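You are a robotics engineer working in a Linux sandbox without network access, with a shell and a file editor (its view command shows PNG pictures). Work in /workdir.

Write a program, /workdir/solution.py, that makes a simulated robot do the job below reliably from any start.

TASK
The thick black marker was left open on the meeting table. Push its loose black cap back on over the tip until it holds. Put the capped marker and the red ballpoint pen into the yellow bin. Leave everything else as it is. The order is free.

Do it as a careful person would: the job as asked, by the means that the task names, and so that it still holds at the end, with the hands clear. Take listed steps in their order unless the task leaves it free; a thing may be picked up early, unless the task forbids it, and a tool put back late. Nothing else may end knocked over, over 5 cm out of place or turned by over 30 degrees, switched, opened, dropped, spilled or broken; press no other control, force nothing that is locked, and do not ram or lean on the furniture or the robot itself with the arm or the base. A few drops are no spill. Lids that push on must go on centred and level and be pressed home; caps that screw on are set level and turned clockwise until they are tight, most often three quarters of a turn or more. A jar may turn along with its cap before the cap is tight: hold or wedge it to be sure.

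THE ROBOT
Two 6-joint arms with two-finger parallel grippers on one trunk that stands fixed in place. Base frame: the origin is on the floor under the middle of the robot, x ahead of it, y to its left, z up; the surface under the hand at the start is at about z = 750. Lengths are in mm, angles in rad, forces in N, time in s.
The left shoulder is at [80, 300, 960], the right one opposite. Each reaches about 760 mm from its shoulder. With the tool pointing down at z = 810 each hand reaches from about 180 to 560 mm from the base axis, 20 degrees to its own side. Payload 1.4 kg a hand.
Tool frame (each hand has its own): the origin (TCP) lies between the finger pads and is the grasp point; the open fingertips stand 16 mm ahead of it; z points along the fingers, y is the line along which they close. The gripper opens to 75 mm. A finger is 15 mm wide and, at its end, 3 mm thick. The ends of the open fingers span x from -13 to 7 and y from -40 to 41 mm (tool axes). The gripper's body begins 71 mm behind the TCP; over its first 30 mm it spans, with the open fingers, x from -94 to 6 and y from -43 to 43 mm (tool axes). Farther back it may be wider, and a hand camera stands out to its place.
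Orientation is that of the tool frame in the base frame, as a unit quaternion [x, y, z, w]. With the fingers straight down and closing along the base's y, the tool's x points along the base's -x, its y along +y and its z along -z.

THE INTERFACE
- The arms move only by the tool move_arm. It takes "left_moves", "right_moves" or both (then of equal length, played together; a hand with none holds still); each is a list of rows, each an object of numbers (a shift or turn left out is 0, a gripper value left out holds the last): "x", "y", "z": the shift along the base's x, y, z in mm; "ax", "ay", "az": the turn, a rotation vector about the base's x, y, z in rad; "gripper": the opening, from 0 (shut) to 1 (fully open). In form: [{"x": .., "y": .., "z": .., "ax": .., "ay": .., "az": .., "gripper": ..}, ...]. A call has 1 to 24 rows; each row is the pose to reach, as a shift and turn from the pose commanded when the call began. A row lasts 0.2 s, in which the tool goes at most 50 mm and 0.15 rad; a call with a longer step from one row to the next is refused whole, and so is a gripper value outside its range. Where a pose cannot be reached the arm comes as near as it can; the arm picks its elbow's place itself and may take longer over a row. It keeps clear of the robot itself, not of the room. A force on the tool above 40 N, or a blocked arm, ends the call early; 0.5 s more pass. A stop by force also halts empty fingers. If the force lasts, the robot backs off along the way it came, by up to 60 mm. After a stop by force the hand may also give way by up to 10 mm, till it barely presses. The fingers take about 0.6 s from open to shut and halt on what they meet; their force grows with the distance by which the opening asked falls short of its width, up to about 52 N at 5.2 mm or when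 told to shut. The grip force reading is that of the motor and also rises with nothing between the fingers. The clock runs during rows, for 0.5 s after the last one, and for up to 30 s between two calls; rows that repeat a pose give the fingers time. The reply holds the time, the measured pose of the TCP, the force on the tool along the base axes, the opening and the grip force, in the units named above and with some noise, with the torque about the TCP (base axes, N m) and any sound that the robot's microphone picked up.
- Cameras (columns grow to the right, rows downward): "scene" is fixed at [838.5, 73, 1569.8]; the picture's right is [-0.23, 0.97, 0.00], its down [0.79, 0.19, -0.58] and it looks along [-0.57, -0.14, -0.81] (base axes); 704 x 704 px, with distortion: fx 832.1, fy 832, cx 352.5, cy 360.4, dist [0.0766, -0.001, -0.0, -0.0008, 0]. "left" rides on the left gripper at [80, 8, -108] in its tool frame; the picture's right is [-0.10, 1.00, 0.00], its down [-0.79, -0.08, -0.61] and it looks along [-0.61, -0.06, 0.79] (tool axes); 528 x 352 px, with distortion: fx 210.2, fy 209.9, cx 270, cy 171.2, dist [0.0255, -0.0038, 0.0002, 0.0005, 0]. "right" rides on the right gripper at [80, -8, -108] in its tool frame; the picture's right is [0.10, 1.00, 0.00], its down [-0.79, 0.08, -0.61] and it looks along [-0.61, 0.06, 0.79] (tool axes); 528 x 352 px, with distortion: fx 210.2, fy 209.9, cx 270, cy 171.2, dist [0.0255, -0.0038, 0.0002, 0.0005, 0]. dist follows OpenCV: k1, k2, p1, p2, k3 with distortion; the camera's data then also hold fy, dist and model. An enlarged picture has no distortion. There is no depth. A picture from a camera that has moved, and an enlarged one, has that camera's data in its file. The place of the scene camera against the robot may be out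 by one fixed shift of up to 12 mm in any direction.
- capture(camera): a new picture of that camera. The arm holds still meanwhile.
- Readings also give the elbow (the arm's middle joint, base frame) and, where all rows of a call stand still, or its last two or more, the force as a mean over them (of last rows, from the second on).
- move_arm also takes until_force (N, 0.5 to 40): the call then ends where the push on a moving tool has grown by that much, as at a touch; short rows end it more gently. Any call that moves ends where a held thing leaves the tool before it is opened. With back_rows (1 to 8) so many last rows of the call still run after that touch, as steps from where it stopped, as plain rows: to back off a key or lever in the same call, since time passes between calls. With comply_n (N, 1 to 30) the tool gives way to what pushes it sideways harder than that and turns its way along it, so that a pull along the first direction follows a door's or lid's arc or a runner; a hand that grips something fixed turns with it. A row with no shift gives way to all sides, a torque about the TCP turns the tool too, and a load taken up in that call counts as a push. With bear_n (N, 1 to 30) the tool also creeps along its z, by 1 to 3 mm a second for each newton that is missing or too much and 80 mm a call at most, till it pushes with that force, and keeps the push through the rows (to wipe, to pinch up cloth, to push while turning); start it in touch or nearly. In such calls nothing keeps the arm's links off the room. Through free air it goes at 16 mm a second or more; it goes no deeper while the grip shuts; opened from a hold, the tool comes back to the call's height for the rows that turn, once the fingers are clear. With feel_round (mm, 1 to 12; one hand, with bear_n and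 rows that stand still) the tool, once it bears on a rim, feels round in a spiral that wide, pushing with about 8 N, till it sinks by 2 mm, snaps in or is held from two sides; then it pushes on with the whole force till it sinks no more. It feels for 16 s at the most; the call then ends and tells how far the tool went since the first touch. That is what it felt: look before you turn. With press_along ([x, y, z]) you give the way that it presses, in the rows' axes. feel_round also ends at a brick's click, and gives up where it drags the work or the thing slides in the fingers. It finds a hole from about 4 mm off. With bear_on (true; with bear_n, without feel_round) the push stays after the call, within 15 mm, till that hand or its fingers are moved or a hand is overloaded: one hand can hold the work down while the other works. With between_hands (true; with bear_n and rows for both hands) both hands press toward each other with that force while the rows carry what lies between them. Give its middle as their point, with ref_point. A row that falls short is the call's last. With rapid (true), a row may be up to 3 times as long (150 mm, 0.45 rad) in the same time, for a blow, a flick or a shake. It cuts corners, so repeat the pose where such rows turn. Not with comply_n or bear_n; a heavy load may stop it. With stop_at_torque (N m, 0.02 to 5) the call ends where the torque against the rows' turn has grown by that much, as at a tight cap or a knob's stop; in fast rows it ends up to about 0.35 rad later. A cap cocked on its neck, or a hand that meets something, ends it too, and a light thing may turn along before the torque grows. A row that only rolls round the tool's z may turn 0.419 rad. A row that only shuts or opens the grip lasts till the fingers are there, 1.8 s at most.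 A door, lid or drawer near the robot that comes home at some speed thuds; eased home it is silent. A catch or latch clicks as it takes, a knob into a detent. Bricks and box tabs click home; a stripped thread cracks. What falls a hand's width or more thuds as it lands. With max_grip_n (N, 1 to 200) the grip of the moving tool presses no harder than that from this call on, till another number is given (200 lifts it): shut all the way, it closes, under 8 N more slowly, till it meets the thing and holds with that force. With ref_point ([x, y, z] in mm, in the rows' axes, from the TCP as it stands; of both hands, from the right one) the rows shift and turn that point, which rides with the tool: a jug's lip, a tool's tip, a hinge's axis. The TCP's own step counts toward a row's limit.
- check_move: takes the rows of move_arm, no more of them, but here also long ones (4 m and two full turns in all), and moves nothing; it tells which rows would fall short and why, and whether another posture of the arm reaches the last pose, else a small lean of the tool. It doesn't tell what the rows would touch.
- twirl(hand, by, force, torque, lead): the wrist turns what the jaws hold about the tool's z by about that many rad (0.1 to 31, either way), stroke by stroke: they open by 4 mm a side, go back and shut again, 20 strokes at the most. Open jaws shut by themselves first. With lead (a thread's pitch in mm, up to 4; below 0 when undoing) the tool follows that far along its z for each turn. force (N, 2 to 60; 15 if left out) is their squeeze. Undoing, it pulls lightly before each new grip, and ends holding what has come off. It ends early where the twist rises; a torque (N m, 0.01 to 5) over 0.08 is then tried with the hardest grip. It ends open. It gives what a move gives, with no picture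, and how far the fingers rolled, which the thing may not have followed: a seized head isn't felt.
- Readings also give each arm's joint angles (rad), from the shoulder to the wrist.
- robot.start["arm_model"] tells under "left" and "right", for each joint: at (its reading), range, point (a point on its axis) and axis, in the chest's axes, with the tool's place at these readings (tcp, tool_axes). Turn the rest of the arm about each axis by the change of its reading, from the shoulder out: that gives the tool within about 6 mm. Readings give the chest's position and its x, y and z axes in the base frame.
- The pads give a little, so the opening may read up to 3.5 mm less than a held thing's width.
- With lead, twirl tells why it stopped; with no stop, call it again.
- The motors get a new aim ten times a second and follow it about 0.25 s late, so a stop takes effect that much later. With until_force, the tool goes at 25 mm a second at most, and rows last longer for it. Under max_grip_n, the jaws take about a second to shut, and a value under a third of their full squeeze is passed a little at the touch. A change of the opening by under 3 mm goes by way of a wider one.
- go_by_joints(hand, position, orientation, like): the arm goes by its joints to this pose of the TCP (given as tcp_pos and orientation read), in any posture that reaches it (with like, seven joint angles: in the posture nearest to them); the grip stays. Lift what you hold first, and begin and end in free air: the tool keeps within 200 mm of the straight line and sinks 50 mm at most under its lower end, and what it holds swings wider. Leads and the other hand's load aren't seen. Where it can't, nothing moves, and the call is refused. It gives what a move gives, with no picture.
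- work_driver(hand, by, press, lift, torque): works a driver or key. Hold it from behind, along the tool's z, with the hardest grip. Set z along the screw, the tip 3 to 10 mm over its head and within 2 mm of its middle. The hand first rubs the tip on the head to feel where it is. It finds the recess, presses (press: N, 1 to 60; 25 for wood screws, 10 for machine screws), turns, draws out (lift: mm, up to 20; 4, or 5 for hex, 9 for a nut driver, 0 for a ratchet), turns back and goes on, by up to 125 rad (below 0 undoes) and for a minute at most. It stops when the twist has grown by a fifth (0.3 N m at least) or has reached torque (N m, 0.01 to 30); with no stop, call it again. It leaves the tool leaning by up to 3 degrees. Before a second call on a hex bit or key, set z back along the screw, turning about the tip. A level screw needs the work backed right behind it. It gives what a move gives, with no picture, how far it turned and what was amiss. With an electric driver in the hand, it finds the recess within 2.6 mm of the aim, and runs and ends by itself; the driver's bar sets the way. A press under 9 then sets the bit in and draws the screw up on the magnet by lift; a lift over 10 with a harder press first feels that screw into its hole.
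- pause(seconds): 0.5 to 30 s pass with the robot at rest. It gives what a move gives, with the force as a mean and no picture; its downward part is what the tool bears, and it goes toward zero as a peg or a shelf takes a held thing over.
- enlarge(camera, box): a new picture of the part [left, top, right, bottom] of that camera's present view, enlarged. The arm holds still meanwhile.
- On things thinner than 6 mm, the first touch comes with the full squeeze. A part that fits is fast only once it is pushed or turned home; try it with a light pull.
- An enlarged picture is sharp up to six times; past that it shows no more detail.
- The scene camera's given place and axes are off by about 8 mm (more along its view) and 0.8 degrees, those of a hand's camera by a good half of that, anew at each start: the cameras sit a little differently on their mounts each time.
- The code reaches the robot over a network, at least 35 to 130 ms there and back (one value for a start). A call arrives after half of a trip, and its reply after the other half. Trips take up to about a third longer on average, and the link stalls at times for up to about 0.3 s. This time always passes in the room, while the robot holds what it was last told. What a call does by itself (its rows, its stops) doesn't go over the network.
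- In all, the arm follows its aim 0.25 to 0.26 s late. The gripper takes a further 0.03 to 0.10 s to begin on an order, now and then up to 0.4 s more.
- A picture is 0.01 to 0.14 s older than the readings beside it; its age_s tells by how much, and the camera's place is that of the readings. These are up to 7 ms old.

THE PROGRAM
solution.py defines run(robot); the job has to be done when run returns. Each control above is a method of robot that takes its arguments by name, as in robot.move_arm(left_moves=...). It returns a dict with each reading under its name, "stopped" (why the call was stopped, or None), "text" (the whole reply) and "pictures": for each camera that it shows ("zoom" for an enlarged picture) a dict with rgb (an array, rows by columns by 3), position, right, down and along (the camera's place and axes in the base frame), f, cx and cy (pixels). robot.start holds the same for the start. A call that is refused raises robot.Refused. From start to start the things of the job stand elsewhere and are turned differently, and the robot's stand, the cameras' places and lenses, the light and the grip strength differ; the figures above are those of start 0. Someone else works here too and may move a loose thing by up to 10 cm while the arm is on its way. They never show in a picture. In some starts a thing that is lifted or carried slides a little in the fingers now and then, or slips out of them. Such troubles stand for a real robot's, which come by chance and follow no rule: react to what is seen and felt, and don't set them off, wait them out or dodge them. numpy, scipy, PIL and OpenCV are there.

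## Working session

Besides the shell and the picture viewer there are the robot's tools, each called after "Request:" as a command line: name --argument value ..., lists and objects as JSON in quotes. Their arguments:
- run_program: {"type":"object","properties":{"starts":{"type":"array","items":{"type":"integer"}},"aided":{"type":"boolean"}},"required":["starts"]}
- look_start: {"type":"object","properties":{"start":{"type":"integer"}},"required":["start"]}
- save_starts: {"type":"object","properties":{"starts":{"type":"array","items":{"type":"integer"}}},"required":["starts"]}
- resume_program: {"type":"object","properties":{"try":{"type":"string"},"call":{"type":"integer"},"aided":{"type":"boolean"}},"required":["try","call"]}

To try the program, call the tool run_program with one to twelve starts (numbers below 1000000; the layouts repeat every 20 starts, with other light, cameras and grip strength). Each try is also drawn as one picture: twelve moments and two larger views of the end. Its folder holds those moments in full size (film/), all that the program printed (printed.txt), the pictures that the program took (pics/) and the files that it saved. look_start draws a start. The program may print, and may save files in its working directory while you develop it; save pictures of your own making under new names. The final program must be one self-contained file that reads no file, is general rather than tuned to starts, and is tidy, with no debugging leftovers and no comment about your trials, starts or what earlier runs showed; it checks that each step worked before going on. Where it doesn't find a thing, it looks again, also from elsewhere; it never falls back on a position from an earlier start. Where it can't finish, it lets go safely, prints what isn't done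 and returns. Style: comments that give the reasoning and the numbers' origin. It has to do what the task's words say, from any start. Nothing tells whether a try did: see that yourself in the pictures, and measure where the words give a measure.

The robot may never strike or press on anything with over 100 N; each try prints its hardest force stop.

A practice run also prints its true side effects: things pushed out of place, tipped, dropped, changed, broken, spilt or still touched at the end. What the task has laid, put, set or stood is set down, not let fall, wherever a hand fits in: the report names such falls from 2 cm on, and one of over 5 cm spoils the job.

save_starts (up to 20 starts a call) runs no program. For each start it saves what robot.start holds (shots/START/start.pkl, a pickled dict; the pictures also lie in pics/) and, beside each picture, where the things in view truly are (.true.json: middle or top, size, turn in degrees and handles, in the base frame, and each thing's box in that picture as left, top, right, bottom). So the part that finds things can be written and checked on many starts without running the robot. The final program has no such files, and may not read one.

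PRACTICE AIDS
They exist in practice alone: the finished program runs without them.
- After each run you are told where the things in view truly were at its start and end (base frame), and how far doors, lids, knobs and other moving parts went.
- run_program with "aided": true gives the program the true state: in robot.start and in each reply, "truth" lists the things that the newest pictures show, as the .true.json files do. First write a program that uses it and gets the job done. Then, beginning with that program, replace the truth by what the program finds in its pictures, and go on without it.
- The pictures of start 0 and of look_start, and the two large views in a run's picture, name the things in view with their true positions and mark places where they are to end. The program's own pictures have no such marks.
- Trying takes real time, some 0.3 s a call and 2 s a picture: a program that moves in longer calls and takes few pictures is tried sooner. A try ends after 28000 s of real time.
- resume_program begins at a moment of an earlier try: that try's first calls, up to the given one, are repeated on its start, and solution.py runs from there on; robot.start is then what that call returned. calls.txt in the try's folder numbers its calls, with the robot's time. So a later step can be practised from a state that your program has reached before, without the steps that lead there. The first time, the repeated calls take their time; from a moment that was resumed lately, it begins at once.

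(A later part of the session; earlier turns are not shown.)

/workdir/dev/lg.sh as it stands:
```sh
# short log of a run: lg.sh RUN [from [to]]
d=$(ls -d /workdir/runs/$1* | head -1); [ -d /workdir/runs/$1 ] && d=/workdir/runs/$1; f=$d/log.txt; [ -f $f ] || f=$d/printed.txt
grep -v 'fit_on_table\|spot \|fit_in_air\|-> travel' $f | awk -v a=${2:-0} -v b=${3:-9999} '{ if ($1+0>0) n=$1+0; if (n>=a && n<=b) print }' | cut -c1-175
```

Request:
run_program --starts '[1,3,10,12,13,14,15,16,17,18,19]' --aided true

```text
start 1: the program ran to its end; ended at 245 s after 161 calls; force stops 0; side effects: none; picture: runs/015_start1/film.png
truly, at the start (base frame, mm): permanent marker middle [369.0, 152.0, 758.0], turned -97.0 degrees; parts bin middle [601.0, -35.0, 805.0], turned 9.0 degrees; ballpoint pen middle [424.0, -187.0, 755.0], turned -70.0 degrees; red pen button middle [358.0, -212.0, 755.0], slid to -0.0 (shut 0.0, open 5.0); pencil middle [510.0, 219.0, 754.0], turned -85.0 degrees; marker cap middle [351.0, -50.0, 771.0], turned -90.0 degrees; ballpoint pen middle [620.0, 645.0, 755.0], turned 169.0 degrees
truly, at the end (base frame, mm): permanent marker middle [612.0, -3.0, 765.0], turned -59.0 degrees; parts bin middle [601.0, -34.0, 805.0], turned 9.0 degrees; ballpoint pen middle [645.0, -28.0, 761.0], turned -32.0 degrees; pencil middle [510.0, 219.0, 754.0], turned -85.0 degrees; red pen button middle [606.0, -87.0, 761.0], slid to -0.0 (shut 0.0, open 5.0); marker cap middle [566.0, -32.0, 764.0], turned 121.0 degrees
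truly, parts that move: red pen button slides from 0 (shut) to 5 (open) mm: -0 at the start, -0 to -0 on the way, -0 at the end; cable box lid turns from 0 (shut) to 105 (open) degrees: -0 at the start, -0 to -0 on the way, -0 at the end

start 3: the program ran to its end; ended at 267 s after 194 calls; force stops 0; side effects: none; picture: runs/015_start3/film.png
truly, at the start (base frame, mm): permanent marker middle [369.0, 102.0, 758.0], turned -97.0 degrees; parts bin middle [617.0, -105.0, 805.0], turned 4.0 degrees; ballpoint pen middle [424.0, -237.0, 755.0], turned -70.0 degrees; red pen button middle [358.0, -262.0, 755.0], slid to -0.0 (shut 0.0, open 5.0); pencil middle [510.0, 169.0, 754.0], turned -85.0 degrees; marker cap middle [351.0, -100.0, 771.0], turned -90.0 degrees; ballpoint pen middle [620.0, 595.0, 755.0], turned 169.0 degrees; cable box lid middle [756.0, -100.0, 748.0], turned to -0.0 degrees (shut 0.0, open 105.0)
truly, at the end (base frame, mm): permanent marker middle [605.0, -102.0, 765.0], turned -98.0 degrees; parts bin middle [601.0, -112.0, 805.0], turned 8.0 degrees; ballpoint pen middle [607.0, -72.0, 761.0], turned -102.0 degrees; pencil middle [510.0, 169.0, 754.0], turned -85.0 degrees; marker cap middle [551.0, -96.0, 765.0], turned -98.0 degrees; red pen button middle [538.0, -59.0, 761.0], slid to -0.0 (shut 0.0, open 5.0); cable box lid middle [756.0, -100.0, 748.0], turned to -0.0 degrees (shut 0.0, open 105.0)
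truly, parts that move: red pen button slides from 0 (shut) to 5 (open) mm: -0 at the start, -0 to -0 on the way, -0 at the end; cable box lid turns from 0 (shut) to 105 (open) degrees: -0 at the start, -0 to -0 on the way, -0 at the end
45 Setback: the bin has been moved.

start 10: the program ran to its end; ended at 272 s after 199 calls; force stops 0; side effects: none; picture: runs/015_start10/film.png
truly, at the start (base frame, mm): permanent marker middle [369.0, 202.0, 758.0], turned -97.0 degrees; parts bin middle [557.0, -6.0, 805.0], turned -4.0 degrees; ballpoint pen middle [424.0, -137.0, 755.0], turned -70.0 degrees; pencil middle [510.0, 269.0, 754.0], turned -85.0 degrees; red pen button middle [358.0, -162.0, 755.0], slid to -0.0 (shut 0.0, open 5.0); marker cap middle [351.0, 0.0, 771.0], turned -90.0 degrees
truly, at the end (base frame, mm): permanent marker middle [557.0, 8.0, 765.0], turned 80.0 degrees; parts bin middle [560.0, -3.0, 805.0], turned -5.0 degrees; ballpoint pen middle [568.0, -53.0, 761.0], turned -111.0 degrees; pencil middle [510.0, 269.0, 754.0], turned -85.0 degrees; red pen button middle [503.0, -27.0, 761.0], slid to -0.0 (shut 0.0, open 5.0); marker cap middle [611.0, -3.0, 764.0], turned -100.0 degrees
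truly, parts that move: red pen button slides from 0 (shut) to 5 (open) mm: -0 at the start, -0 to -0 on the way, -0 at the end; cable box lid turns from 0 (shut) to 105 (open) degrees: -0 at the start, -0 to -0 on the way, -0 at the end

start 12: the program ran to its end; ended at 248 s after 170 calls; force stops 0; side effects: none; picture: runs/015_start12/film.png
truly, at the start (base frame, mm): permanent marker middle [319.0, 152.0, 758.0], turned -97.0 degrees; parts bin middle [579.0, -124.0, 805.0], turned 74.0 degrees; ballpoint pen middle [374.0, -187.0, 755.0], turned -70.0 degrees; pencil middle [460.0, 219.0, 754.0], turned -85.0 degrees; red pen button middle [308.0, -212.0, 755.0], slid to -0.0 (shut 0.0, open 5.0); marker cap middle [301.0, -50.0, 771.0], turned -90.0 degrees; ballpoint pen middle [570.0, 645.0, 755.0], turned 169.0 degrees; cable box lid middle [706.0, -50.0, 748.0], turned to -0.0 degrees (shut 0.0, open 105.0); white pen button middle [688.0, 605.0, 755.0], slid to -0.0 (shut 0.0, open 5.0)
truly, at the end (base frame, mm): permanent marker middle [619.0, -122.0, 767.0], turned -29.0 degrees; parts bin middle [579.0, -124.0, 805.0], turned 74.0 degrees; ballpoint pen middle [596.0, -127.0, 761.0], turned -22.0 degrees; pencil middle [460.0, 219.0, 754.0], turned -85.0 degrees; red pen button middle [571.0, -193.0, 761.0], slid to -0.0 (shut 0.0, open 5.0); marker cap middle [595.0, -170.0, 767.0], turned 154.0 degrees; ballpoint pen middle [570.0, 645.0, 755.0], turned 169.0 degrees; cable box lid middle [706.0, -50.0, 748.0], turned to -0.0 degrees (shut 0.0, open 105.0)
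truly, parts that move: red pen button slides from 0 (shut) to 5 (open) mm: -0 at the start, -0 to -0 on the way, -0 at the end; cable box lid turns from 0 (shut) to 105 (open) degrees: -0 at the start, -0 to -0 on the way, -0 at the end; white pen button slides from 0 (shut) to 5 (open) mm: -0 at the start, -0 to -0 on the way, -0 at the end

start 13: the program ran to its end; ended at 269 s after 180 calls; force stops 0; side effects: none; picture: runs/015_start13/film.png
truly, at the start (base frame, mm): permanent marker middle [319.0, 102.0, 758.0], turned -97.0 degrees; parts bin middle [588.0, -139.0, 805.0], turned -93.0 degrees; ballpoint pen middle [374.0, -237.0, 755.0], turned -70.0 degrees; red pen button middle [308.0, -262.0, 755.0], slid to -0.0 (shut 0.0, open 5.0); pencil middle [460.0, 169.0, 754.0], turned -85.0 degrees; marker cap middle [301.0, -100.0, 771.0], turned -90.0 degrees; ballpoint pen middle [570.0, 595.0, 755.0], turned 169.0 degrees; cable box lid middle [706.0, -100.0, 748.0], turned to -0.0 degrees (shut 0.0, open 105.0); ballpoint pen middle [657.0, 618.0, 755.0], turned 26.0 degrees; clear pen button middle [584.0, 665.0, 755.0], slid to -0.0 (shut 0.0, open 5.0)
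truly, at the end (base frame, mm): permanent marker middle [516.0, -198.0, 765.0], turned -12.0 degrees; parts bin middle [521.0, -205.0, 805.0], turned -92.0 degrees; ballpoint pen middle [559.0, -206.0, 761.0], turned -17.0 degrees; marker cap middle [506.0, -252.0, 765.0], turned -12.0 degrees; red pen button middle [540.0, -273.0, 761.0], slid to -0.0 (shut 0.0, open 5.0); pencil middle [460.0, 169.0, 754.0], turned -85.0 degrees; ballpoint pen middle [570.0, 595.0, 755.0], turned 169.0 degrees; cable box lid middle [706.0, -100.0, 748.0], turned to -0.0 degrees (shut 0.0, open 105.0)
truly, parts that move: red pen button slides from 0 (shut) to 5 (open) mm: -0 at the start, -0 to -0 on the way, -0 at the end; cable box lid turns from 0 (shut) to 105 (open) degrees: -0 at the start, -0 to -0 on the way, -0 at the end; clear pen button slides from 0 (shut) to 5 (open) mm: -0 at the start, -0 to -0 on the way, -0 at the end
5 Setback: the bin has been moved.

start 14: the program ran to its end; ended at 325 s after 209 calls; force stops 0; side effects: none; picture: runs/015_start14/film.png
truly, at the start (base frame, mm): permanent marker middle [319.0, 102.0, 758.0], turned -97.0 degrees; parts bin middle [564.0, -99.0, 805.0], turned 6.0 degrees; ballpoint pen middle [374.0, -237.0, 755.0], turned -70.0 degrees; red pen button middle [308.0, -262.0, 755.0], slid to -0.0 (shut 0.0, open 5.0); pencil middle [460.0, 169.0, 754.0], turned -85.0 degrees; marker cap middle [301.0, -100.0, 771.0], turned -90.0 degrees; ballpoint pen middle [570.0, 595.0, 755.0], turned 169.0 degrees; cable box lid middle [706.0, -100.0, 748.0], turned to -0.0 degrees (shut 0.0, open 105.0); ballpoint pen middle [657.0, 618.0, 755.0], turned 26.0 degrees; clear pen button middle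 [584.0, 665.0, 755.0], slid to -0.0 (shut 0.0, open 5.0)
truly, at the end (base frame, mm): permanent marker middle [573.0, -96.0, 765.0], turned 92.0 degrees; parts bin middle [564.0, -102.0, 805.0], turned 6.0 degrees; ballpoint pen middle [567.0, -68.0, 761.0], turned -90.0 degrees; pencil middle [460.0, 169.0, 754.0], turned -85.0 degrees; marker cap middle [518.0, -99.0, 764.0], turned 92.0 degrees; red pen button middle [496.0, -69.0, 761.0], slid to -0.0 (shut 0.0, open 5.0); ballpoint pen middle [570.0, 595.0, 755.0], turned 169.0 degrees; cable box lid middle [706.0, -100.0, 748.0], turned to -0.0 degrees (shut 0.0, open 105.0); ballpoint pen middle [657.0, 618.0, 755.0], turned 26.0 degrees
truly, parts that move: red pen button slides from 0 (shut) to 5 (open) mm: -0 at the start, -0 to -0 on the way, -0 at the end; cable box lid turns from 0 (shut) to 105 (open) degrees: -0 at the start, -0 to -0 on the way, -0 at the end; clear pen button slides from 0 (shut) to 5 (open) mm: -0 at the start, -0 to -0 on the way, -0 at the end; white pen button slides from 0 (shut) to 5 (open) mm: -0 at the start, -0 to -0 on the way, -0 at the end
110 Setback: the cap is not to be found.

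start 15: the program ran to its end; ended at 258 s after 181 calls; force stops 0; side effects: none; picture: runs/015_start15/film.png
truly, at the start (base frame, mm): permanent marker middle [319.0, 102.0, 758.0], turned -97.0 degrees; parts bin middle [546.0, -59.0, 805.0], turned 23.0 degrees; ballpoint pen middle [374.0, -237.0, 755.0], turned -70.0 degrees; red pen button middle [308.0, -262.0, 755.0], slid to -0.0 (shut 0.0, open 5.0); pencil middle [460.0, 169.0, 754.0], turned -85.0 degrees; marker cap middle [301.0, -100.0, 771.0], turned -90.0 degrees; ballpoint pen middle [570.0, 595.0, 755.0], turned 169.0 degrees; cable box lid middle [706.0, -100.0, 748.0], turned to -0.0 degrees (shut 0.0, open 105.0); clear pen button middle [584.0, 665.0, 755.0], slid to -0.0 (shut 0.0, open 5.0); ballpoint pen middle [657.0, 618.0, 755.0], turned 26.0 degrees
truly, at the end (base frame, mm): permanent marker middle [531.0, -95.0, 765.0], turned -64.0 degrees; parts bin middle [523.0, -43.0, 805.0], turned 19.0 degrees; ballpoint pen middle [531.0, -57.0, 761.0], turned -58.0 degrees; pencil middle [460.0, 169.0, 754.0], turned -85.0 degrees; red pen button middle [472.0, -95.0, 761.0], slid to -0.0 (shut 0.0, open 5.0); marker cap middle [581.0, -72.0, 764.0], turned -64.0 degrees; cable box lid middle [706.0, -100.0, 748.0], turned to -0.0 degrees (shut 0.0, open 105.0)
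truly, parts that move: red pen button slides from 0 (shut) to 5 (open) mm: -0 at the start, -0 to -0 on the way, -0 at the end; cable box lid turns from 0 (shut) to 105 (open) degrees: -0 at the start, -0 to -0 on the way, -0 at the end; clear pen button slides from 0 (shut) to 5 (open) mm: -0 at the start, -0 to -0 on the way, -0 at the end
159 Setback: the left arm does not get where it is sent.

start 16: the program ran to its end; ended at 273 s after 178 calls; force stops 0; side effects: none; picture: runs/015_start16/film.png
truly, at the start (base frame, mm): permanent marker middle [419.0, 102.0, 758.0], turned -97.0 degrees; parts bin middle [576.0, -56.0, 805.0], turned -85.0 degrees; ballpoint pen middle [474.0, -237.0, 755.0], turned -70.0 degrees; red pen button middle [408.0, -262.0, 755.0], slid to -0.0 (shut 0.0, open 5.0); marker cap middle [401.0, -100.0, 771.0], turned -90.0 degrees; pencil middle [560.0, 169.0, 754.0], turned -85.0 degrees; ballpoint pen middle [670.0, 595.0, 755.0], turned 169.0 degrees
truly, at the end (base frame, mm): permanent marker middle [576.0, -57.0, 765.0], turned 176.0 degrees; parts bin middle [572.0, -55.0, 805.0], turned -86.0 degrees; ballpoint pen middle [592.0, -51.0, 761.0], turned -2.0 degrees; pencil middle [560.0, 169.0, 754.0], turned -85.0 degrees; marker cap middle [574.0, -111.0, 764.0], turned 176.0 degrees; red pen button middle [591.0, -122.0, 761.0], slid to -0.0 (shut 0.0, open 5.0)
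truly, parts that move: red pen button slides from 0 (shut) to 5 (open) mm: -0 at the start, -0 to -0 on the way, -0 at the end; cable box lid turns from 0 (shut) to 105 (open) degrees: -0 at the start, -0 to -0 on the way, -0 at the end

start 17: the program ran to its end; ended at 411 s after 302 calls; force stops 0; side effects: none; picture: runs/015_start17/film.png
truly, at the start (base frame, mm): permanent marker middle [319.0, 202.0, 758.0], turned -97.0 degrees; parts bin middle [509.0, 26.0, 805.0], turned -174.0 degrees; ballpoint pen middle [374.0, -137.0, 755.0], turned -70.0 degrees; pencil middle [460.0, 269.0, 754.0], turned -85.0 degrees; red pen button middle [308.0, -162.0, 755.0], slid to -0.0 (shut 0.0, open 5.0); marker cap middle [301.0, 0.0, 771.0], turned -90.0 degrees; usb charger middle [704.0, 55.0, 685.0], turned -90.0 degrees; cable box lid middle [706.0, 0.0, 748.0], turned to -0.0 degrees (shut 0.0, open 105.0)
truly, at the end (base frame, mm): permanent marker middle [516.0, 55.0, 765.0], turned -72.0 degrees; parts bin middle [507.0, 25.0, 805.0], turned -173.0 degrees; ballpoint pen middle [505.0, 29.0, 761.0], turned -78.0 degrees; pencil middle [460.0, 269.0, 754.0], turned -85.0 degrees; marker cap middle [568.0, 71.0, 764.0], turned -71.0 degrees; red pen button middle [436.0, 13.0, 761.0], slid to -0.0 (shut 0.0, open 5.0); usb charger middle [704.0, 55.0, 685.0], turned -90.0 degrees
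truly, parts that move: red pen button slides from 0 (shut) to 5 (open) mm: -0 at the start, -0 to -0 on the way, -0 at the end; cable box lid turns from 0 (shut) to 105 (open) degrees: -0 at the start, -0 to -0 on the way, -0 at the end
113 Setback: the cameras do not make out nib and cap.
135 Setback: the cameras do not make out nib and cap.
157 Setback: the cameras do not make out nib and cap.
176 Setback: the cameras do not make out nib and cap.
218 Setback: the cap has not snapped on.
238 Setback: the cameras do not make out nib and cap.

start 18: the program ran to its end; ended at 326 s after 213 calls; force stops 0; side effects: none; picture: runs/015_start18/film.png
truly, at the start (base frame, mm): permanent marker middle [319.0, 102.0, 758.0], turned -97.0 degrees; parts bin middle [558.0, -50.0, 805.0], turned 8.0 degrees; ballpoint pen middle [374.0, -237.0, 755.0], turned -70.0 degrees; red pen button middle [308.0, -262.0, 755.0], slid to -0.0 (shut 0.0, open 5.0); pencil middle [460.0, 169.0, 754.0], turned -85.0 degrees; marker cap middle [301.0, -100.0, 771.0], turned -90.0 degrees; ballpoint pen middle [570.0, 595.0, 755.0], turned 169.0 degrees; cable box lid middle [706.0, -100.0, 748.0], turned to -0.0 degrees (shut 0.0, open 105.0); ballpoint pen middle [657.0, 618.0, 755.0], turned 26.0 degrees; clear pen button middle [584.0, 665.0, 755.0], slid to -0.0 (shut 0.0, open 5.0)
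truly, at the end (base frame, mm): permanent marker middle [560.0, -87.0, 765.0], turned 87.0 degrees; parts bin middle [557.0, -47.0, 805.0], turned 8.0 degrees; ballpoint pen middle [554.0, -16.0, 761.0], turned -90.0 degrees; pencil middle [460.0, 169.0, 754.0], turned -85.0 degrees; red pen button middle [484.0, -17.0, 761.0], slid to -0.0 (shut 0.0, open 5.0); marker cap middle [614.0, -88.0, 764.0], turned -93.0 degrees; cable box lid middle [706.0, -100.0, 748.0], turned to -0.0 degrees (shut 0.0, open 105.0); white pen button middle [688.0, 555.0, 755.0], slid to -0.0 (shut 0.0, open 5.0); ballpoint pen middle [657.0, 618.0, 755.0], turned 26.0 degrees
truly, parts that move: red pen button slides from 0 (shut) to 5 (open) mm: -0 at the start, -0 to -0 on the way, -0 at the end; cable box lid turns from 0 (shut) to 105 (open) degrees: -0 at the start, -0 to -0 on the way, -0 at the end; clear pen button slides from 0 (shut) to 5 (open) mm: -0 at the start, -0 to -0 on the way, -0 at the end; white pen button slides from 0 (shut) to 5 (open) mm: -0 at the start, -0 to -0 on the way, -0 at the end

start 19: the program ran to its end; ended at 289 s after 202 calls; force stops 0; side effects: none; picture: runs/015_start19/film.png
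truly, at the start (base frame, mm): permanent marker middle [319.0, 202.0, 758.0], turned -97.0 degrees; parts bin middle [492.0, 53.0, 805.0], turned -86.0 degrees; ballpoint pen middle [374.0, -137.0, 755.0], turned -70.0 degrees; pencil middle [460.0, 269.0, 754.0], turned -85.0 degrees; red pen button middle [308.0, -162.0, 755.0], slid to -0.0 (shut 0.0, open 5.0); marker cap middle [301.0, 0.0, 771.0], turned -90.0 degrees; cable box lid middle [706.0, 0.0, 748.0], turned to -0.0 degrees (shut 0.0, open 105.0)
truly, at the end (base frame, mm): permanent marker middle [482.0, 7.0, 765.0], turned -9.0 degrees; parts bin middle [451.0, 5.0, 805.0], turned -89.0 degrees; ballpoint pen middle [499.0, 15.0, 761.0], turned -9.0 degrees; pencil middle [460.0, 269.0, 754.0], turned -85.0 degrees; marker cap middle [492.0, 60.0, 764.0], turned -9.0 degrees; red pen button middle [488.0, -55.0, 761.0], slid to -0.0 (shut 0.0, open 5.0); usb charger middle [704.0, 55.0, 685.0], turned -90.0 degrees
truly, parts that move: red pen button slides from 0 (shut) to 5 (open) mm: -0 at the start, -0 to -0 on the way, -0 at the end; cable box lid turns from 0 (shut) to 105 (open) degrees: -0 at the start, -0 to -0 on the way, -0 at the end
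7 Setback: the bin has been moved.
19 Setback: the hand has no room at the pen.
133 Setback: the cameras do not make out nib and cap.
```

```bash
cd /workdir && bash dev/lg.sh 015_start15 125 185; cat dev/rp.py
```

```text
127  169.9   -> check_grasp left True grasp [-17.4 0.1 6.3] hd0 el23 held [372.3 59.1 875.4] hd-90 el34 TRUE [367.0, 61.0, 878.0] yaw -70.0 tilt 55
127  169.9 put_away marker
127  169.9    place_in_bin left [30.7 42.3 19.0] hd-153 el3 room -0.1
127  169.9 lay_down left .
130  176.4   -> check_grasp left True grasp [-17.2 -0.1 6.1] hd0 el23 held [348.2 197.4 812.7] hd-99 el1 TRUE [348.0, 198.0, 817.0] yaw -10.0 tilt 90
133  181.1   -> touch_down [346.9 184.2 769.4] hd-100 lean24 vs goal [-0.7 -2.8 -1.5] F [-0.6, -1.0, 5.4]
133  181.1 let_go left 0.0
134  182.1   -> grip left 29.6
135  183.8   -> let_go [342.0 186.2 812.9] hd-99 lean24
135  183.8 put_away marker
135  183.8 find marker
136  183.8   -> confirm True [349.9 197.0 753.8] hd-102 el0 TRUE [354.0, 197.0, 759.0] yaw 169.0 tilt 90
136  183.8 pick marker left grasp [-38.4 0.0 18.9] hd180 el14 lim 12
140  194.8   -> track 0.95 [346.5 197.9 752.9] hd-102 el0 TRUE [354.0, 197.0, 759.0] yaw 169.0 tilt 90
142  196.9   -> track 0.90 [349.0 198.5 753.5] hd-102 el0 TRUE [354.0, 197.0, 759.0] yaw 169.0 tilt 90
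144  200.3   -> touch_down [358.6 238.4 765.2] hd77 lean14 vs goal [ 0.4 -1.   3.4] F [-0.3, 1.5, 6.0]
146  204.1   -> shut left 15.6
148  205.8   -> check_grasp left True grasp [-38.2 -0.1 21.2] hd-179 el15 held [343.1 198.6 797.2] hd-102 el0 TRUE [345.0, 197.0, 802.0] yaw 168.0 tilt 90
148  205.8 put_away marker
148  205.8    place_in_bin left [-4.4 -40.4 23.5] hd-4 el-7 room 14.3
151  212.6   -> check_grasp left True grasp [-38.3 0.3 21.3] hd-179 el15 held [513.7 -37.4 913.6] hd20 el-7 TRUE [509.0, -43.0, 926.0] yaw -71.0 tilt 95
157  218.8    !! move_arm None ["left hand out of reach, approached as far as the arm can: row 3 (row 3: the arm can't take that pose from this posture; short by 20.0 mm and 0
158  219.6    !! move_arm None ["left hand out of reach, approached as far as the arm can: row 1 (row 1: the arm can't take that pose from this posture; short by 12.0 mm and 0
159  220.3    !! move_arm None ["left hand out of reach, approached as far as the arm can: row 1 (row 1: the arm can't take that pose from this posture; short by 10.0 mm and 0
159  220.3 Setback: the left arm does not get where it is sent.
159  220.3 recover
160  222.1 put_away marker
160  222.1    place_in_bin left [-3.6 -39.6 23.7] hd-1 el-7 room 13.6
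163  225.4   -> check_grasp left True grasp [-38.2 0.4 21.2] hd179 el15 held [514.7 -34.1 907.2] hd20 el-8 TRUE [510.0, -39.0, 920.0] yaw -71.0 tilt 95
171  235.7   -> touch_down [514.6 -103.3 776.9] hd-152 lean23 vs goal [-0.7 -0.1 -3.4] F [-2.2, 1.6, 3.1]
171  235.7 let_go left 1.0
172  236.8   -> grip left 29.5
173  238.8   -> let_go [469.7 -54.5 891.3] hd-153 lean21
173  238.8 put_away marker
173  238.8 find marker
174  238.8   -> confirm False [553.7 -92.2 764.4] hd21 el0 TRUE [531.0, -95.0, 765.0] yaw -64.0 tilt 90
174  238.8 overlook [554. -92. 750.]
179  250.1   -> confirm True [532.0 -85.7 763.3] hd27 el0 TRUE [531.0, -95.0, 765.0] yaw -64.0 tilt 90
179  250.1 recover
181  258.4 END real 518 cpu 31
"""Offline access to a recorded run: python rp.py RUN  (replay), or import and use Rec."""
import sys,glob,pickle,os,json
import numpy as np, cv2
class Refused(Exception): pass
class End(BaseException): pass
def rundir(run):
    if os.path.isdir('/workdir/runs/'+run): return '/workdir/runs/'+run
    return [d for d in sorted(glob.glob(f'/workdir/runs/{run}*'))][0]
class Rec:
    def __init__(s,run):
        s.dir=rundir(run); s.log=pickle.load(open(s.dir+'/rec.pkl','rb'))
        fs=sorted(glob.glob(s.dir+'/pics/*.png'),key=lambda f:int(os.path.basename(f).split('_')[0]))
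        s.files={}
        first=[f for f in fs if os.path.basename(f).startswith('000_')]; rest=[f for f in fs if f not in first]
        s.files[0]={os.path.basename(f)[4:-4]:f for f in first}; k=0
        for n,(name,kw,r) in enumerate(s.log):
            if n and r.get('pictures'):
                s.files[n]={}
                for c in r['pictures']:
                    if k<len(rest): s.files[n][c]=rest[k]
                    k+=1
    def reply(s,n):
        r=dict(s.log[n][2])
        if r.get('pictures'):
            r['pictures']={c:{**p,'rgb':np.ascontiguousarray(cv2.imread(s.files[n][c])[...,::-1])} for c,p in r['pictures'].items()}
        return r
class Fake:
    Refused=Refused
    def __init__(s,rec,stop=10**9): s.rec=rec; s.n=0; s.stop=stop; s.start=rec.reply(0)
    def __getattr__(s,name):
        def call(**kw):
            s.n+=1
            if s.n>=len(s.rec.log) or s.n>s.stop: raise End('end of record')
            was=s.rec.log[s.n][0]
            if was!=name:
                if {was,name}=={'capture','enlarge'}:
                    r=s.rec.reply(s.n); p=list(r['pictures'].values())[0]; r['pictures']={'zoom':p,kw['camera']:p}; return r
                raise End(f'diverged at {s.n}: recorded {was}, asked {name}')
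            return s.rec.reply(s.n)
        return call
def replay(run,show=(),stop=None,src=None,cols=3,w=600):
    rec=Rec(run); g={'__name__':'sol','_REPLAY':True}
    code=open(src or rec.dir+'/solution.py').read() if src!='new' else open('/workdir/dev/sol.py').read()+open('/workdir/dev/hooks.py').read()
    exec(compile(code,'sol','exec'),g); ims={}
    import dv
    def _SHOW(name,view,shape,r,args):
        n=g['_STATE']['n']
        if n not in show: return
        key=(n,id(view))
        if key not in ims:
            im=dv.G(view.rgb); im[view.free==0]=(im[view.free==0]*0.75+np.array([0,0,60])).astype(np.uint8)
            cv2.putText(im,str(n),(3,14),0,0.5,(255,255,0)); ims[key]=[im,view,[]]
        for x in (r[:3] if isinstance(r,list) else [r]):
            if x is not None: ims[key][2].append((x.score*min(1,x.seen*2),shape,getattr(x,'seeming',x.pose),name))
    g['_SHOW']=_SHOW
    g['run'](Fake(rec,stop or (max(show) if show else 10**9)))
    out=[]
    for im,view,fits in ims.values():
        best={}
        for f in sorted(fits,key=lambda f:f[0]): best[(f[1].ends,f[3]=='spot')]=f
        for _,shape,pose,name in best.values():
            P,nn=g['outline'](view,shape,pose,2.0); uv=view.project(pose(P))
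            for u,ok in zip(uv,view.shows(uv)):
                if abs(u).max()<5000: cv2.circle(im,(int(round(u[0])),int(round(u[1]))),1,((255,128,0) if name=='spot' else (255,0,0)) if ok else (0,0,255),-1)
        out.append(im)
    if out: dv.save(out,cols,w)
if __name__=='__main__':
    a=sys.argv[2:]; new='new' in a; a=[x for x in a if x!='new']; opt={k:int(v) for k,v in (x.split('=') for x in a if '=' in x)}
    replay(sys.argv[1],[int(x) for x in a if '=' not in x],src='new' if new else None,**opt)
```

```bash
cd /workdir && awk '$1>=92 && $1<=160' runs/015_start17/log.txt | cut -c1-190 | grep -v 'travel'
```

```text
 92  129.4   -> shut right 18.9
 94  131.2         fit_in_air black (-21, 21.0) 0.78/0.74 [297.4 24.9 826.3] hd-96 el-88 v [-1.3  1.6  0.5 -0.5 -0.5]
 94  131.2         fit_in_air black (-21, 21.0) 0.78/0.75 [296.5 23.2 827.5] hd49 el-88 v [-2.4  1.5 -1.7 -3.8 -0.1]
 94  131.2   -> check_grasp right True grasp [-7.1 1.6 12.3] hd-1 el68 held [297.4 24.9 826.3] hd-96 el-88 TRUE [301.0, 1.0, 825.0] yaw -90.0 tilt 1
 94  131.2 put_cap_on
 98  142.4         fit_in_air black (-68, 68.0) 0.99/0.47 [330.3 117.2 841.1] hd-90 el34 v [-0.   0.1  0.1 -0.1 -0.1]
 98  142.4   -> check_grasp left True grasp [-18.1 -0.1 7.6] hd0 el24 held [330.3 117.2 841.1] hd-90 el34 TRUE [332.0, 124.0, 847.0] yaw -118.0 tilt 54
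 99  142.4         fit_in_air black (-21, 21.0) 0.81/0.74 [333.3 -9.7 920.7] hd89 el-35 v [ 0.1  0.2  0.3 -0.5 -0.2]
 99  142.4         fit_in_air black (-21, 21.0) 0.80/0.74 [332.1 -10.1 921.5] hd87 el-36 v [-0.7  0.1 -1.1 -2.8 -0. ]
 99  142.4   -> check_grasp right True grasp [-7.4 1.7 12.5] hd-2 el69 held [333.3 -9.7 920.7] hd89 el-35 TRUE [331.0, -22.0, 908.0] yaw -180.0 tilt 49
102  145.1         fit_in_air black (-68, 68.0) 0.99/0.47 [330.3 117.3 841.1] hd-90 el34 v [ 0.1 -0.  -0.2 -0.  -0. ]
103  145.1         fit_in_air black (-21, 21.0) 0.74/0.55 [327.9 29.6 900.2] hd89 el-34 v [ 0.4 -0.1  0.3 -0.4  0.2]
103  145.1         fit_in_air black (-21, 21.0) 0.74/0.56 [327.8 29.8 900.0] hd87 el-35 v [ 0.7 -0.2  0.2 -1.8  0.5]
103  145.1         fit_in_air black (-21, 21.0) 0.70/0.96 [333.9 28.3 897.9] hd106 el-27 v [ -0.5   0.6   0.2   2.  -16.3]
103  145.1         fit_in_air black (-68, 68.0) 0.22/0.82 [349.6 111.7 863.8] hd-96 el23 v [15.8 -6.9 11.9  1.  12.1]
103  145.1   -> measure False gap 17.2 miss 2.1 angle 15.6 ahead 0.0 offset [ 0.3  2.6 -5.7] [  0.  -14.2  -6.5]
106  150.6         fit_in_air black (-68, 68.0) 0.99/0.47 [330.2 117.0 841.0] hd-90 el34 v [-0.  -0.   0.1 -0.2  0. ]
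107  150.6         fit_in_air black (-21, 21.0) 0.75/0.55 [324.0 37.8 898.6] hd69 el-37 v [ 0.2 -0.   0.1 -0.2  0.1]
107  150.6         fit_in_air black (-21, 21.0) 0.75/0.56 [324.1 38.0 898.3] hd68 el-37 v [ 0.5 -0.1  0.1 -1.4  0.3]
107  150.6         fit_in_air black (-21, 21.0) 0.72/0.98 [331.6 37.8 897.4] hd97 el-32 v [ 2.1 -1.4 -1.2  0.4 -7.8]
107  150.6         fit_in_air black (-68, 68.0) 0.30/0.61 [350.5 105.8 830.3] hd-113 el35 v [-0.1 11.5  0.8  2.5  2.3]
107  150.6   -> measure False gap 8.4 miss 1.0 angle 7.5 ahead 0.0 offset [ 2.8  2.9 -6.4] [ -0.  -21.3  -9.7]
111  156.0         fit_in_air black (-68, 68.0) 0.98/0.47 [330.0 116.9 840.8] hd-90 el34 v [-0.  -0.  -0.1 -0.1  0. ]
112  156.0         fit_in_air black (-21, 21.0) 0.73/0.56 [321.5 37.6 900.9] hd60 el-36 v [ 0.1 -0.   0.1 -0.1  0.1]
112  156.0         fit_in_air black (-21, 21.0) 0.74/0.56 [321.5 37.6 900.8] hd59 el-36 v [ 0.1 -0.1 -0.  -0.6  0.2]
112  156.0         fit_in_air black (-21, 21.0) 0.71/0.96 [328.8 37.9 898.9] hd89 el-32 v [ 1.7 -0.4 -1.2  1.7 -0.7]
112  156.0         fit_in_air black (-68, 68.0) 0.37/0.59 [362.7 107.1 822.3] hd-130 el39 v [-12.9   8.6  -8.6   8.4  -2.1]
112  156.0   -> measure False gap 9.1 miss 2.5 angle 0.7 ahead 0.0 offset [ 4.3  2.6 -5.7] [ -0.  -21.9 -10. ]
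113  160.3 Setback: the cameras do not make out nib and cap.
113  160.3 recover
113  160.3 put_cap_on
118  170.4         fit_in_air black (-68, 68.0) 0.91/0.47 [298.3 166.0 876.3] hd-55 el34 v [-0.   0.2 -0.  -0.1 -0.2]
118  170.4   -> check_grasp left True grasp [-18.0 0.1 7.4] hd0 el25 held [298.3 166.0 876.3] hd-55 el34 TRUE [297.0, 174.0, 883.0] yaw -108.0 tilt 53
119  170.4         fit_in_air black (-21, 21.0) 0.80/0.74 [368.7 61.4 961.8] hd124 el-35 v [-0.7  0.  -0.8  0.6 -0.4]
119  170.4         fit_in_air black (-21, 21.0) 0.79/0.74 [367.8 60.6 963.2] hd122 el-36 v [-1.7  0.  -2.6 -1.9 -0.2]
119  170.4   -> check_grasp right True grasp [-7.1 1.7 12.3] hd-2 el69 held [368.7 61.4 961.8] hd124 el-35 TRUE [369.0, 47.0, 958.0] yaw -156.0 tilt 49
123  174.3         fit_in_air black (-68, 68.0) 0.92/0.47 [298.4 166.1 876.3] hd-55 el34 v [ 0.  -0.1 -0.  -0.1  0.1]
124  174.3         fit_in_air black (-21, 21.0) 0.72/0.55 [348.8 94.1 935.1] hd124 el-34 v [ 0.1 -0.1  0.1 -0.1  0.3]
124  174.3         fit_in_air black (-21, 21.0) 0.72/0.56 [348.5 93.9 935.3] hd123 el-35 v [ 0.  -0.1 -0.3 -1.4  0.5]
124  174.3         fit_in_air black (-21, 21.0) 0.68/0.89 [356.3 93.1 934.3] hd132 el-26 v [ -4.    2.8  -1.4   2.6 -10.5]
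124  174.3         fit_in_air black (-68, 68.0) 0.28/0.49 [288.1 161.8 876.0] hd-51 el34 v [-2.2  3.7 -6.2 -2.5 -2. ]
124  174.3   -> measure False gap 20.8 miss 4.4 angle 10.3 ahead 0.0 offset [-3.7  2.9 -5.9] [ 0.  -9.3 -4.6]
128  180.0         fit_in_air black (-68, 68.0) 0.91/0.47 [298.3 166.2 876.5] hd-55 el34 v [-0.   0.  -0.1 -0.1 -0.1]
129  180.0         fit_in_air black (-21, 21.0) 0.73/0.55 [337.5 101.7 935.6] hd112 el-39 v [ 0.  -0.1  0.  -0.   0.4]
129  180.0         fit_in_air black (-21, 21.0) 0.73/0.55 [337.0 101.4 936.2] hd111 el-40 v [-0.4 -0.1 -0.7 -0.9  0.4]
129  180.0         fit_in_air black (-21, 21.0) 0.69/1.00 [346.6 101.1 932.9] hd135 el-24 v [  1.1  -2.   -0.4   1.7 -14.1]
129  180.0         fit_in_air black (-68, 68.0) 0.30/0.47 [291.5 174.7 870.8] hd-61 el40 v [ -6.7  -2.2 -11.5  -3.1  -1.9]
129  180.0   -> measure False gap 10.3 miss 3.8 angle 13.2 ahead 0.0 offset [-1.4  4.1 -8.3] [  0.  -21.6 -10.7]
133  185.2         fit_in_air black (-68, 68.0) 0.93/0.47 [298.4 166.3 876.6] hd-55 el34 v [-0.  -0.  -0.   0.   0.1]
134  185.2         fit_in_air black (-21, 21.0) 0.72/0.56 [335.0 101.1 934.2] hd96 el-46 v [ 0.2  0.2  0.1 -0.3 -0.3]
134  185.2         fit_in_air black (-21, 21.0) 0.72/0.56 [334.0 100.8 934.9] hd93 el-46 v [-0.5  0.1 -1.1 -2.1 -0.1]
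134  185.2         fit_in_air black (-21, 21.0) 0.72/0.99 [343.4 102.4 932.4] hd125 el-33 v [ 3.1 -0.  -1.9  1.  -1.3]
134  185.2         fit_in_air black (-68, 68.0) 0.39/0.60 [325.6 177.1 867.1] hd-80 el53 v [ -3.  -16.2  -5.4   0.9  -7.6]
134  185.2   -> measure False gap 7.1 miss 0.6 angle 1.1 ahead 0.0 offset [ 1.6  3.7 -7.5] [  0.  -22.7 -11.3]
135  188.4 Setback: the cameras do not make out nib and cap.
135  188.4 recover
135  188.4 put_cap_on
140  198.9         fit_in_air black (-68, 68.0) 0.96/0.47 [270.5 180.6 825.7] hd-73 el19 v [ 0.1 -0.1  0.1 -0.1  0. ]
140  198.9   -> check_grasp left True grasp [-17.9 0.0 7.3] hd0 el25 held [270.5 180.6 825.7] hd-73 el19 TRUE [272.0, 187.0, 834.0] yaw -113.0 tilt 68
141  198.9         fit_in_air black (-21, 21.0) 0.78/0.74 [313.7 41.3 875.1] hd107 el-20 v [-0.6 -0.1 -0.4  0.2  0.1]
141  198.9         fit_in_air black (-21, 21.0) 0.78/0.75 [312.6 40.3 876.4] hd105 el-22 v [-1.6 -0.1 -2.2 -2.4  0.2]
141  198.9   -> check_grasp right True grasp [-6.9 1.6 12.0] hd0 el69 held [313.7 41.3 875.1] hd107 el-20 TRUE [317.0, 29.0, 866.0] yaw -172.0 tilt 63
145  202.8         fit_in_air black (-68, 68.0) 0.93/0.47 [270.6 180.5 825.8] hd-73 el19 v [ 0.1 -0.  -0.1  0.   0. ]
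146  202.8         fit_in_air black (-21, 21.0) 0.70/0.54 [300.9 85.2 861.0] hd106 el-20 v [ 0.3  0.   0.2 -0.3  0. ]
146  202.8         fit_in_air black (-21, 21.0) 0.63/0.75 [297.5 88.9 861.3] hd85 el-33 v [  4.5  -0.   -3.6 -23.2  -0.3]
146  202.8         fit_in_air black (-21, 21.0) 0.82/0.99 [310.1 83.3 860.3] hd127 el-10 v [ -5.5   0.6  -1.2   2.9 -22.1]
146  202.8         fit_in_air black (-68, 68.0) 0.26/1.00 [292.6 189.3 834.6] hd-83 el17 v [  0.  -12.2   4.7   6.7   8.2]
146  202.8   -> measure False gap 22.5 miss 2.4 angle 20.2 ahead 0.0 offset [-4.1  0.9 -8. ] [  0.  -20.6  -2.2]
150  208.8         fit_in_air black (-68, 68.0) 0.95/0.47 [270.5 180.5 825.8] hd-73 el19 v [-0.   0.1  0.  -0.  -0.1]
151  208.8         fit_in_air black (-21, 21.0) 0.70/0.55 [288.3 96.6 860.4] hd84 el-23 v [-0.  -0.1 -0.1 -0.1  0.2]
151  208.8         fit_in_air black (-21, 21.0) 0.71/0.56 [287.6 96.4 861.1] hd83 el-24 v [-0.6 -0.  -0.9 -1.   0.1]
151  208.8         fit_in_air black (-21, 21.0) 0.78/1.00 [296.9 92.9 859.3] hd108 el-16 v [ 1.4  0.7  0.1  2.2 -2.5]
151  208.8         fit_in_air black (-68, 68.0) 0.20/0.80 [321.1 178.3 833.7] hd-105 el15 v [ 9.4 -8.   9.1  4.5 12.2]
151  208.8   -> measure False gap 8.5 miss 1.8 angle 2.3 ahead 0.0 offset [-2.3  1.  -9. ] [  0.  -23.1  -2.5]
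155  214.0         fit_in_air black (-68, 68.0) 0.94/0.47 [270.6 180.5 825.6] hd-73 el19 v [-0.  -0.1  0.  -0.1  0.1]
156  214.0         fit_in_air black (-21, 21.0) 0.70/0.55 [289.6 94.8 861.5] hd81 el-24 v [-0.  -0.  -0.  -0.1  0.1]
156  214.0         fit_in_air black (-21, 21.0) 0.70/0.56 [288.7 94.7 862.2] hd79 el-25 v [-0.5 -0.1 -1.1 -2.3  0.2]
156  214.0         fit_in_air black (-21, 21.0) 0.79/1.00 [297.6 91.9 860.9] hd106 el-17 v [ 1.1 -0.4 -0.5  2.2 -0.4]
156  214.0         fit_in_air black (-68, 68.0) 0.20/0.82 [322.2 177.4 834.2] hd-106 el15 v [ 8.8 -7.8  8.5  3.1 11.9]
156  214.0   -> measure False gap 10.0 miss 2.2 angle 0.2 ahead 0.0 offset [-1.3  0.9 -8.4] [  0.  -23.4  -2.5]
157  218.0 Setback: the cameras do not make out nib and cap.
157  218.0 recover
157  218.0 put_cap_on
```

```bash
cd /workdir/dev && python3 rp.py 015_start17 88 90 94 99 102 103 107 112 124 2>&1 | tail -1; bash lg.sh 015_start17 72 96
```

```text
124  174.3 END real 26 cpu 32
 72  105.6   -> check_grasp left True grasp [-18.0 -0.2 7.6] hd0 el24 held [311.7 234.9 795.8] hd-78 el-1 TRUE [312.0, 237.0, 807.0] yaw 15.0 tilt 90
 72  105.6 put_cap_on
 72  105.6 find cap
 75  110.0 overlook [292. -16. 771.]
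 78  113.4   -> confirm True [308.6 22.1 761.3] hd0 el-90 TRUE [301.0, 0.0, 771.0] yaw -90.0 tilt 0
 78  113.4 pick cap right grasp [-2.0 0.0 13.5] hd0 el70 lim 99
 81  116.5   -> track 0.88 [300.8 35.8 763.1] hd0 el-90 TRUE [301.0, 0.0, 771.0] yaw -90.0 tilt 0
 84  119.2   -> track 0.83 [299.9 30.7 766.1] hd0 el-90 TRUE [301.0, 0.0, 771.0] yaw -90.0 tilt 0
 87  121.9   -> track 0.81 [297.2 23.5 771.5] hd0 el-90 TRUE [301.0, 0.0, 771.0] yaw -90.0 tilt 0
 92  129.4   -> shut right 18.9
 94  131.2   -> check_grasp right True grasp [-7.1 1.6 12.3] hd-1 el68 held [297.4 24.9 826.3] hd-96 el-88 TRUE [301.0, 1.0, 825.0] yaw -90.0 tilt 1
 94  131.2 put_cap_on
```

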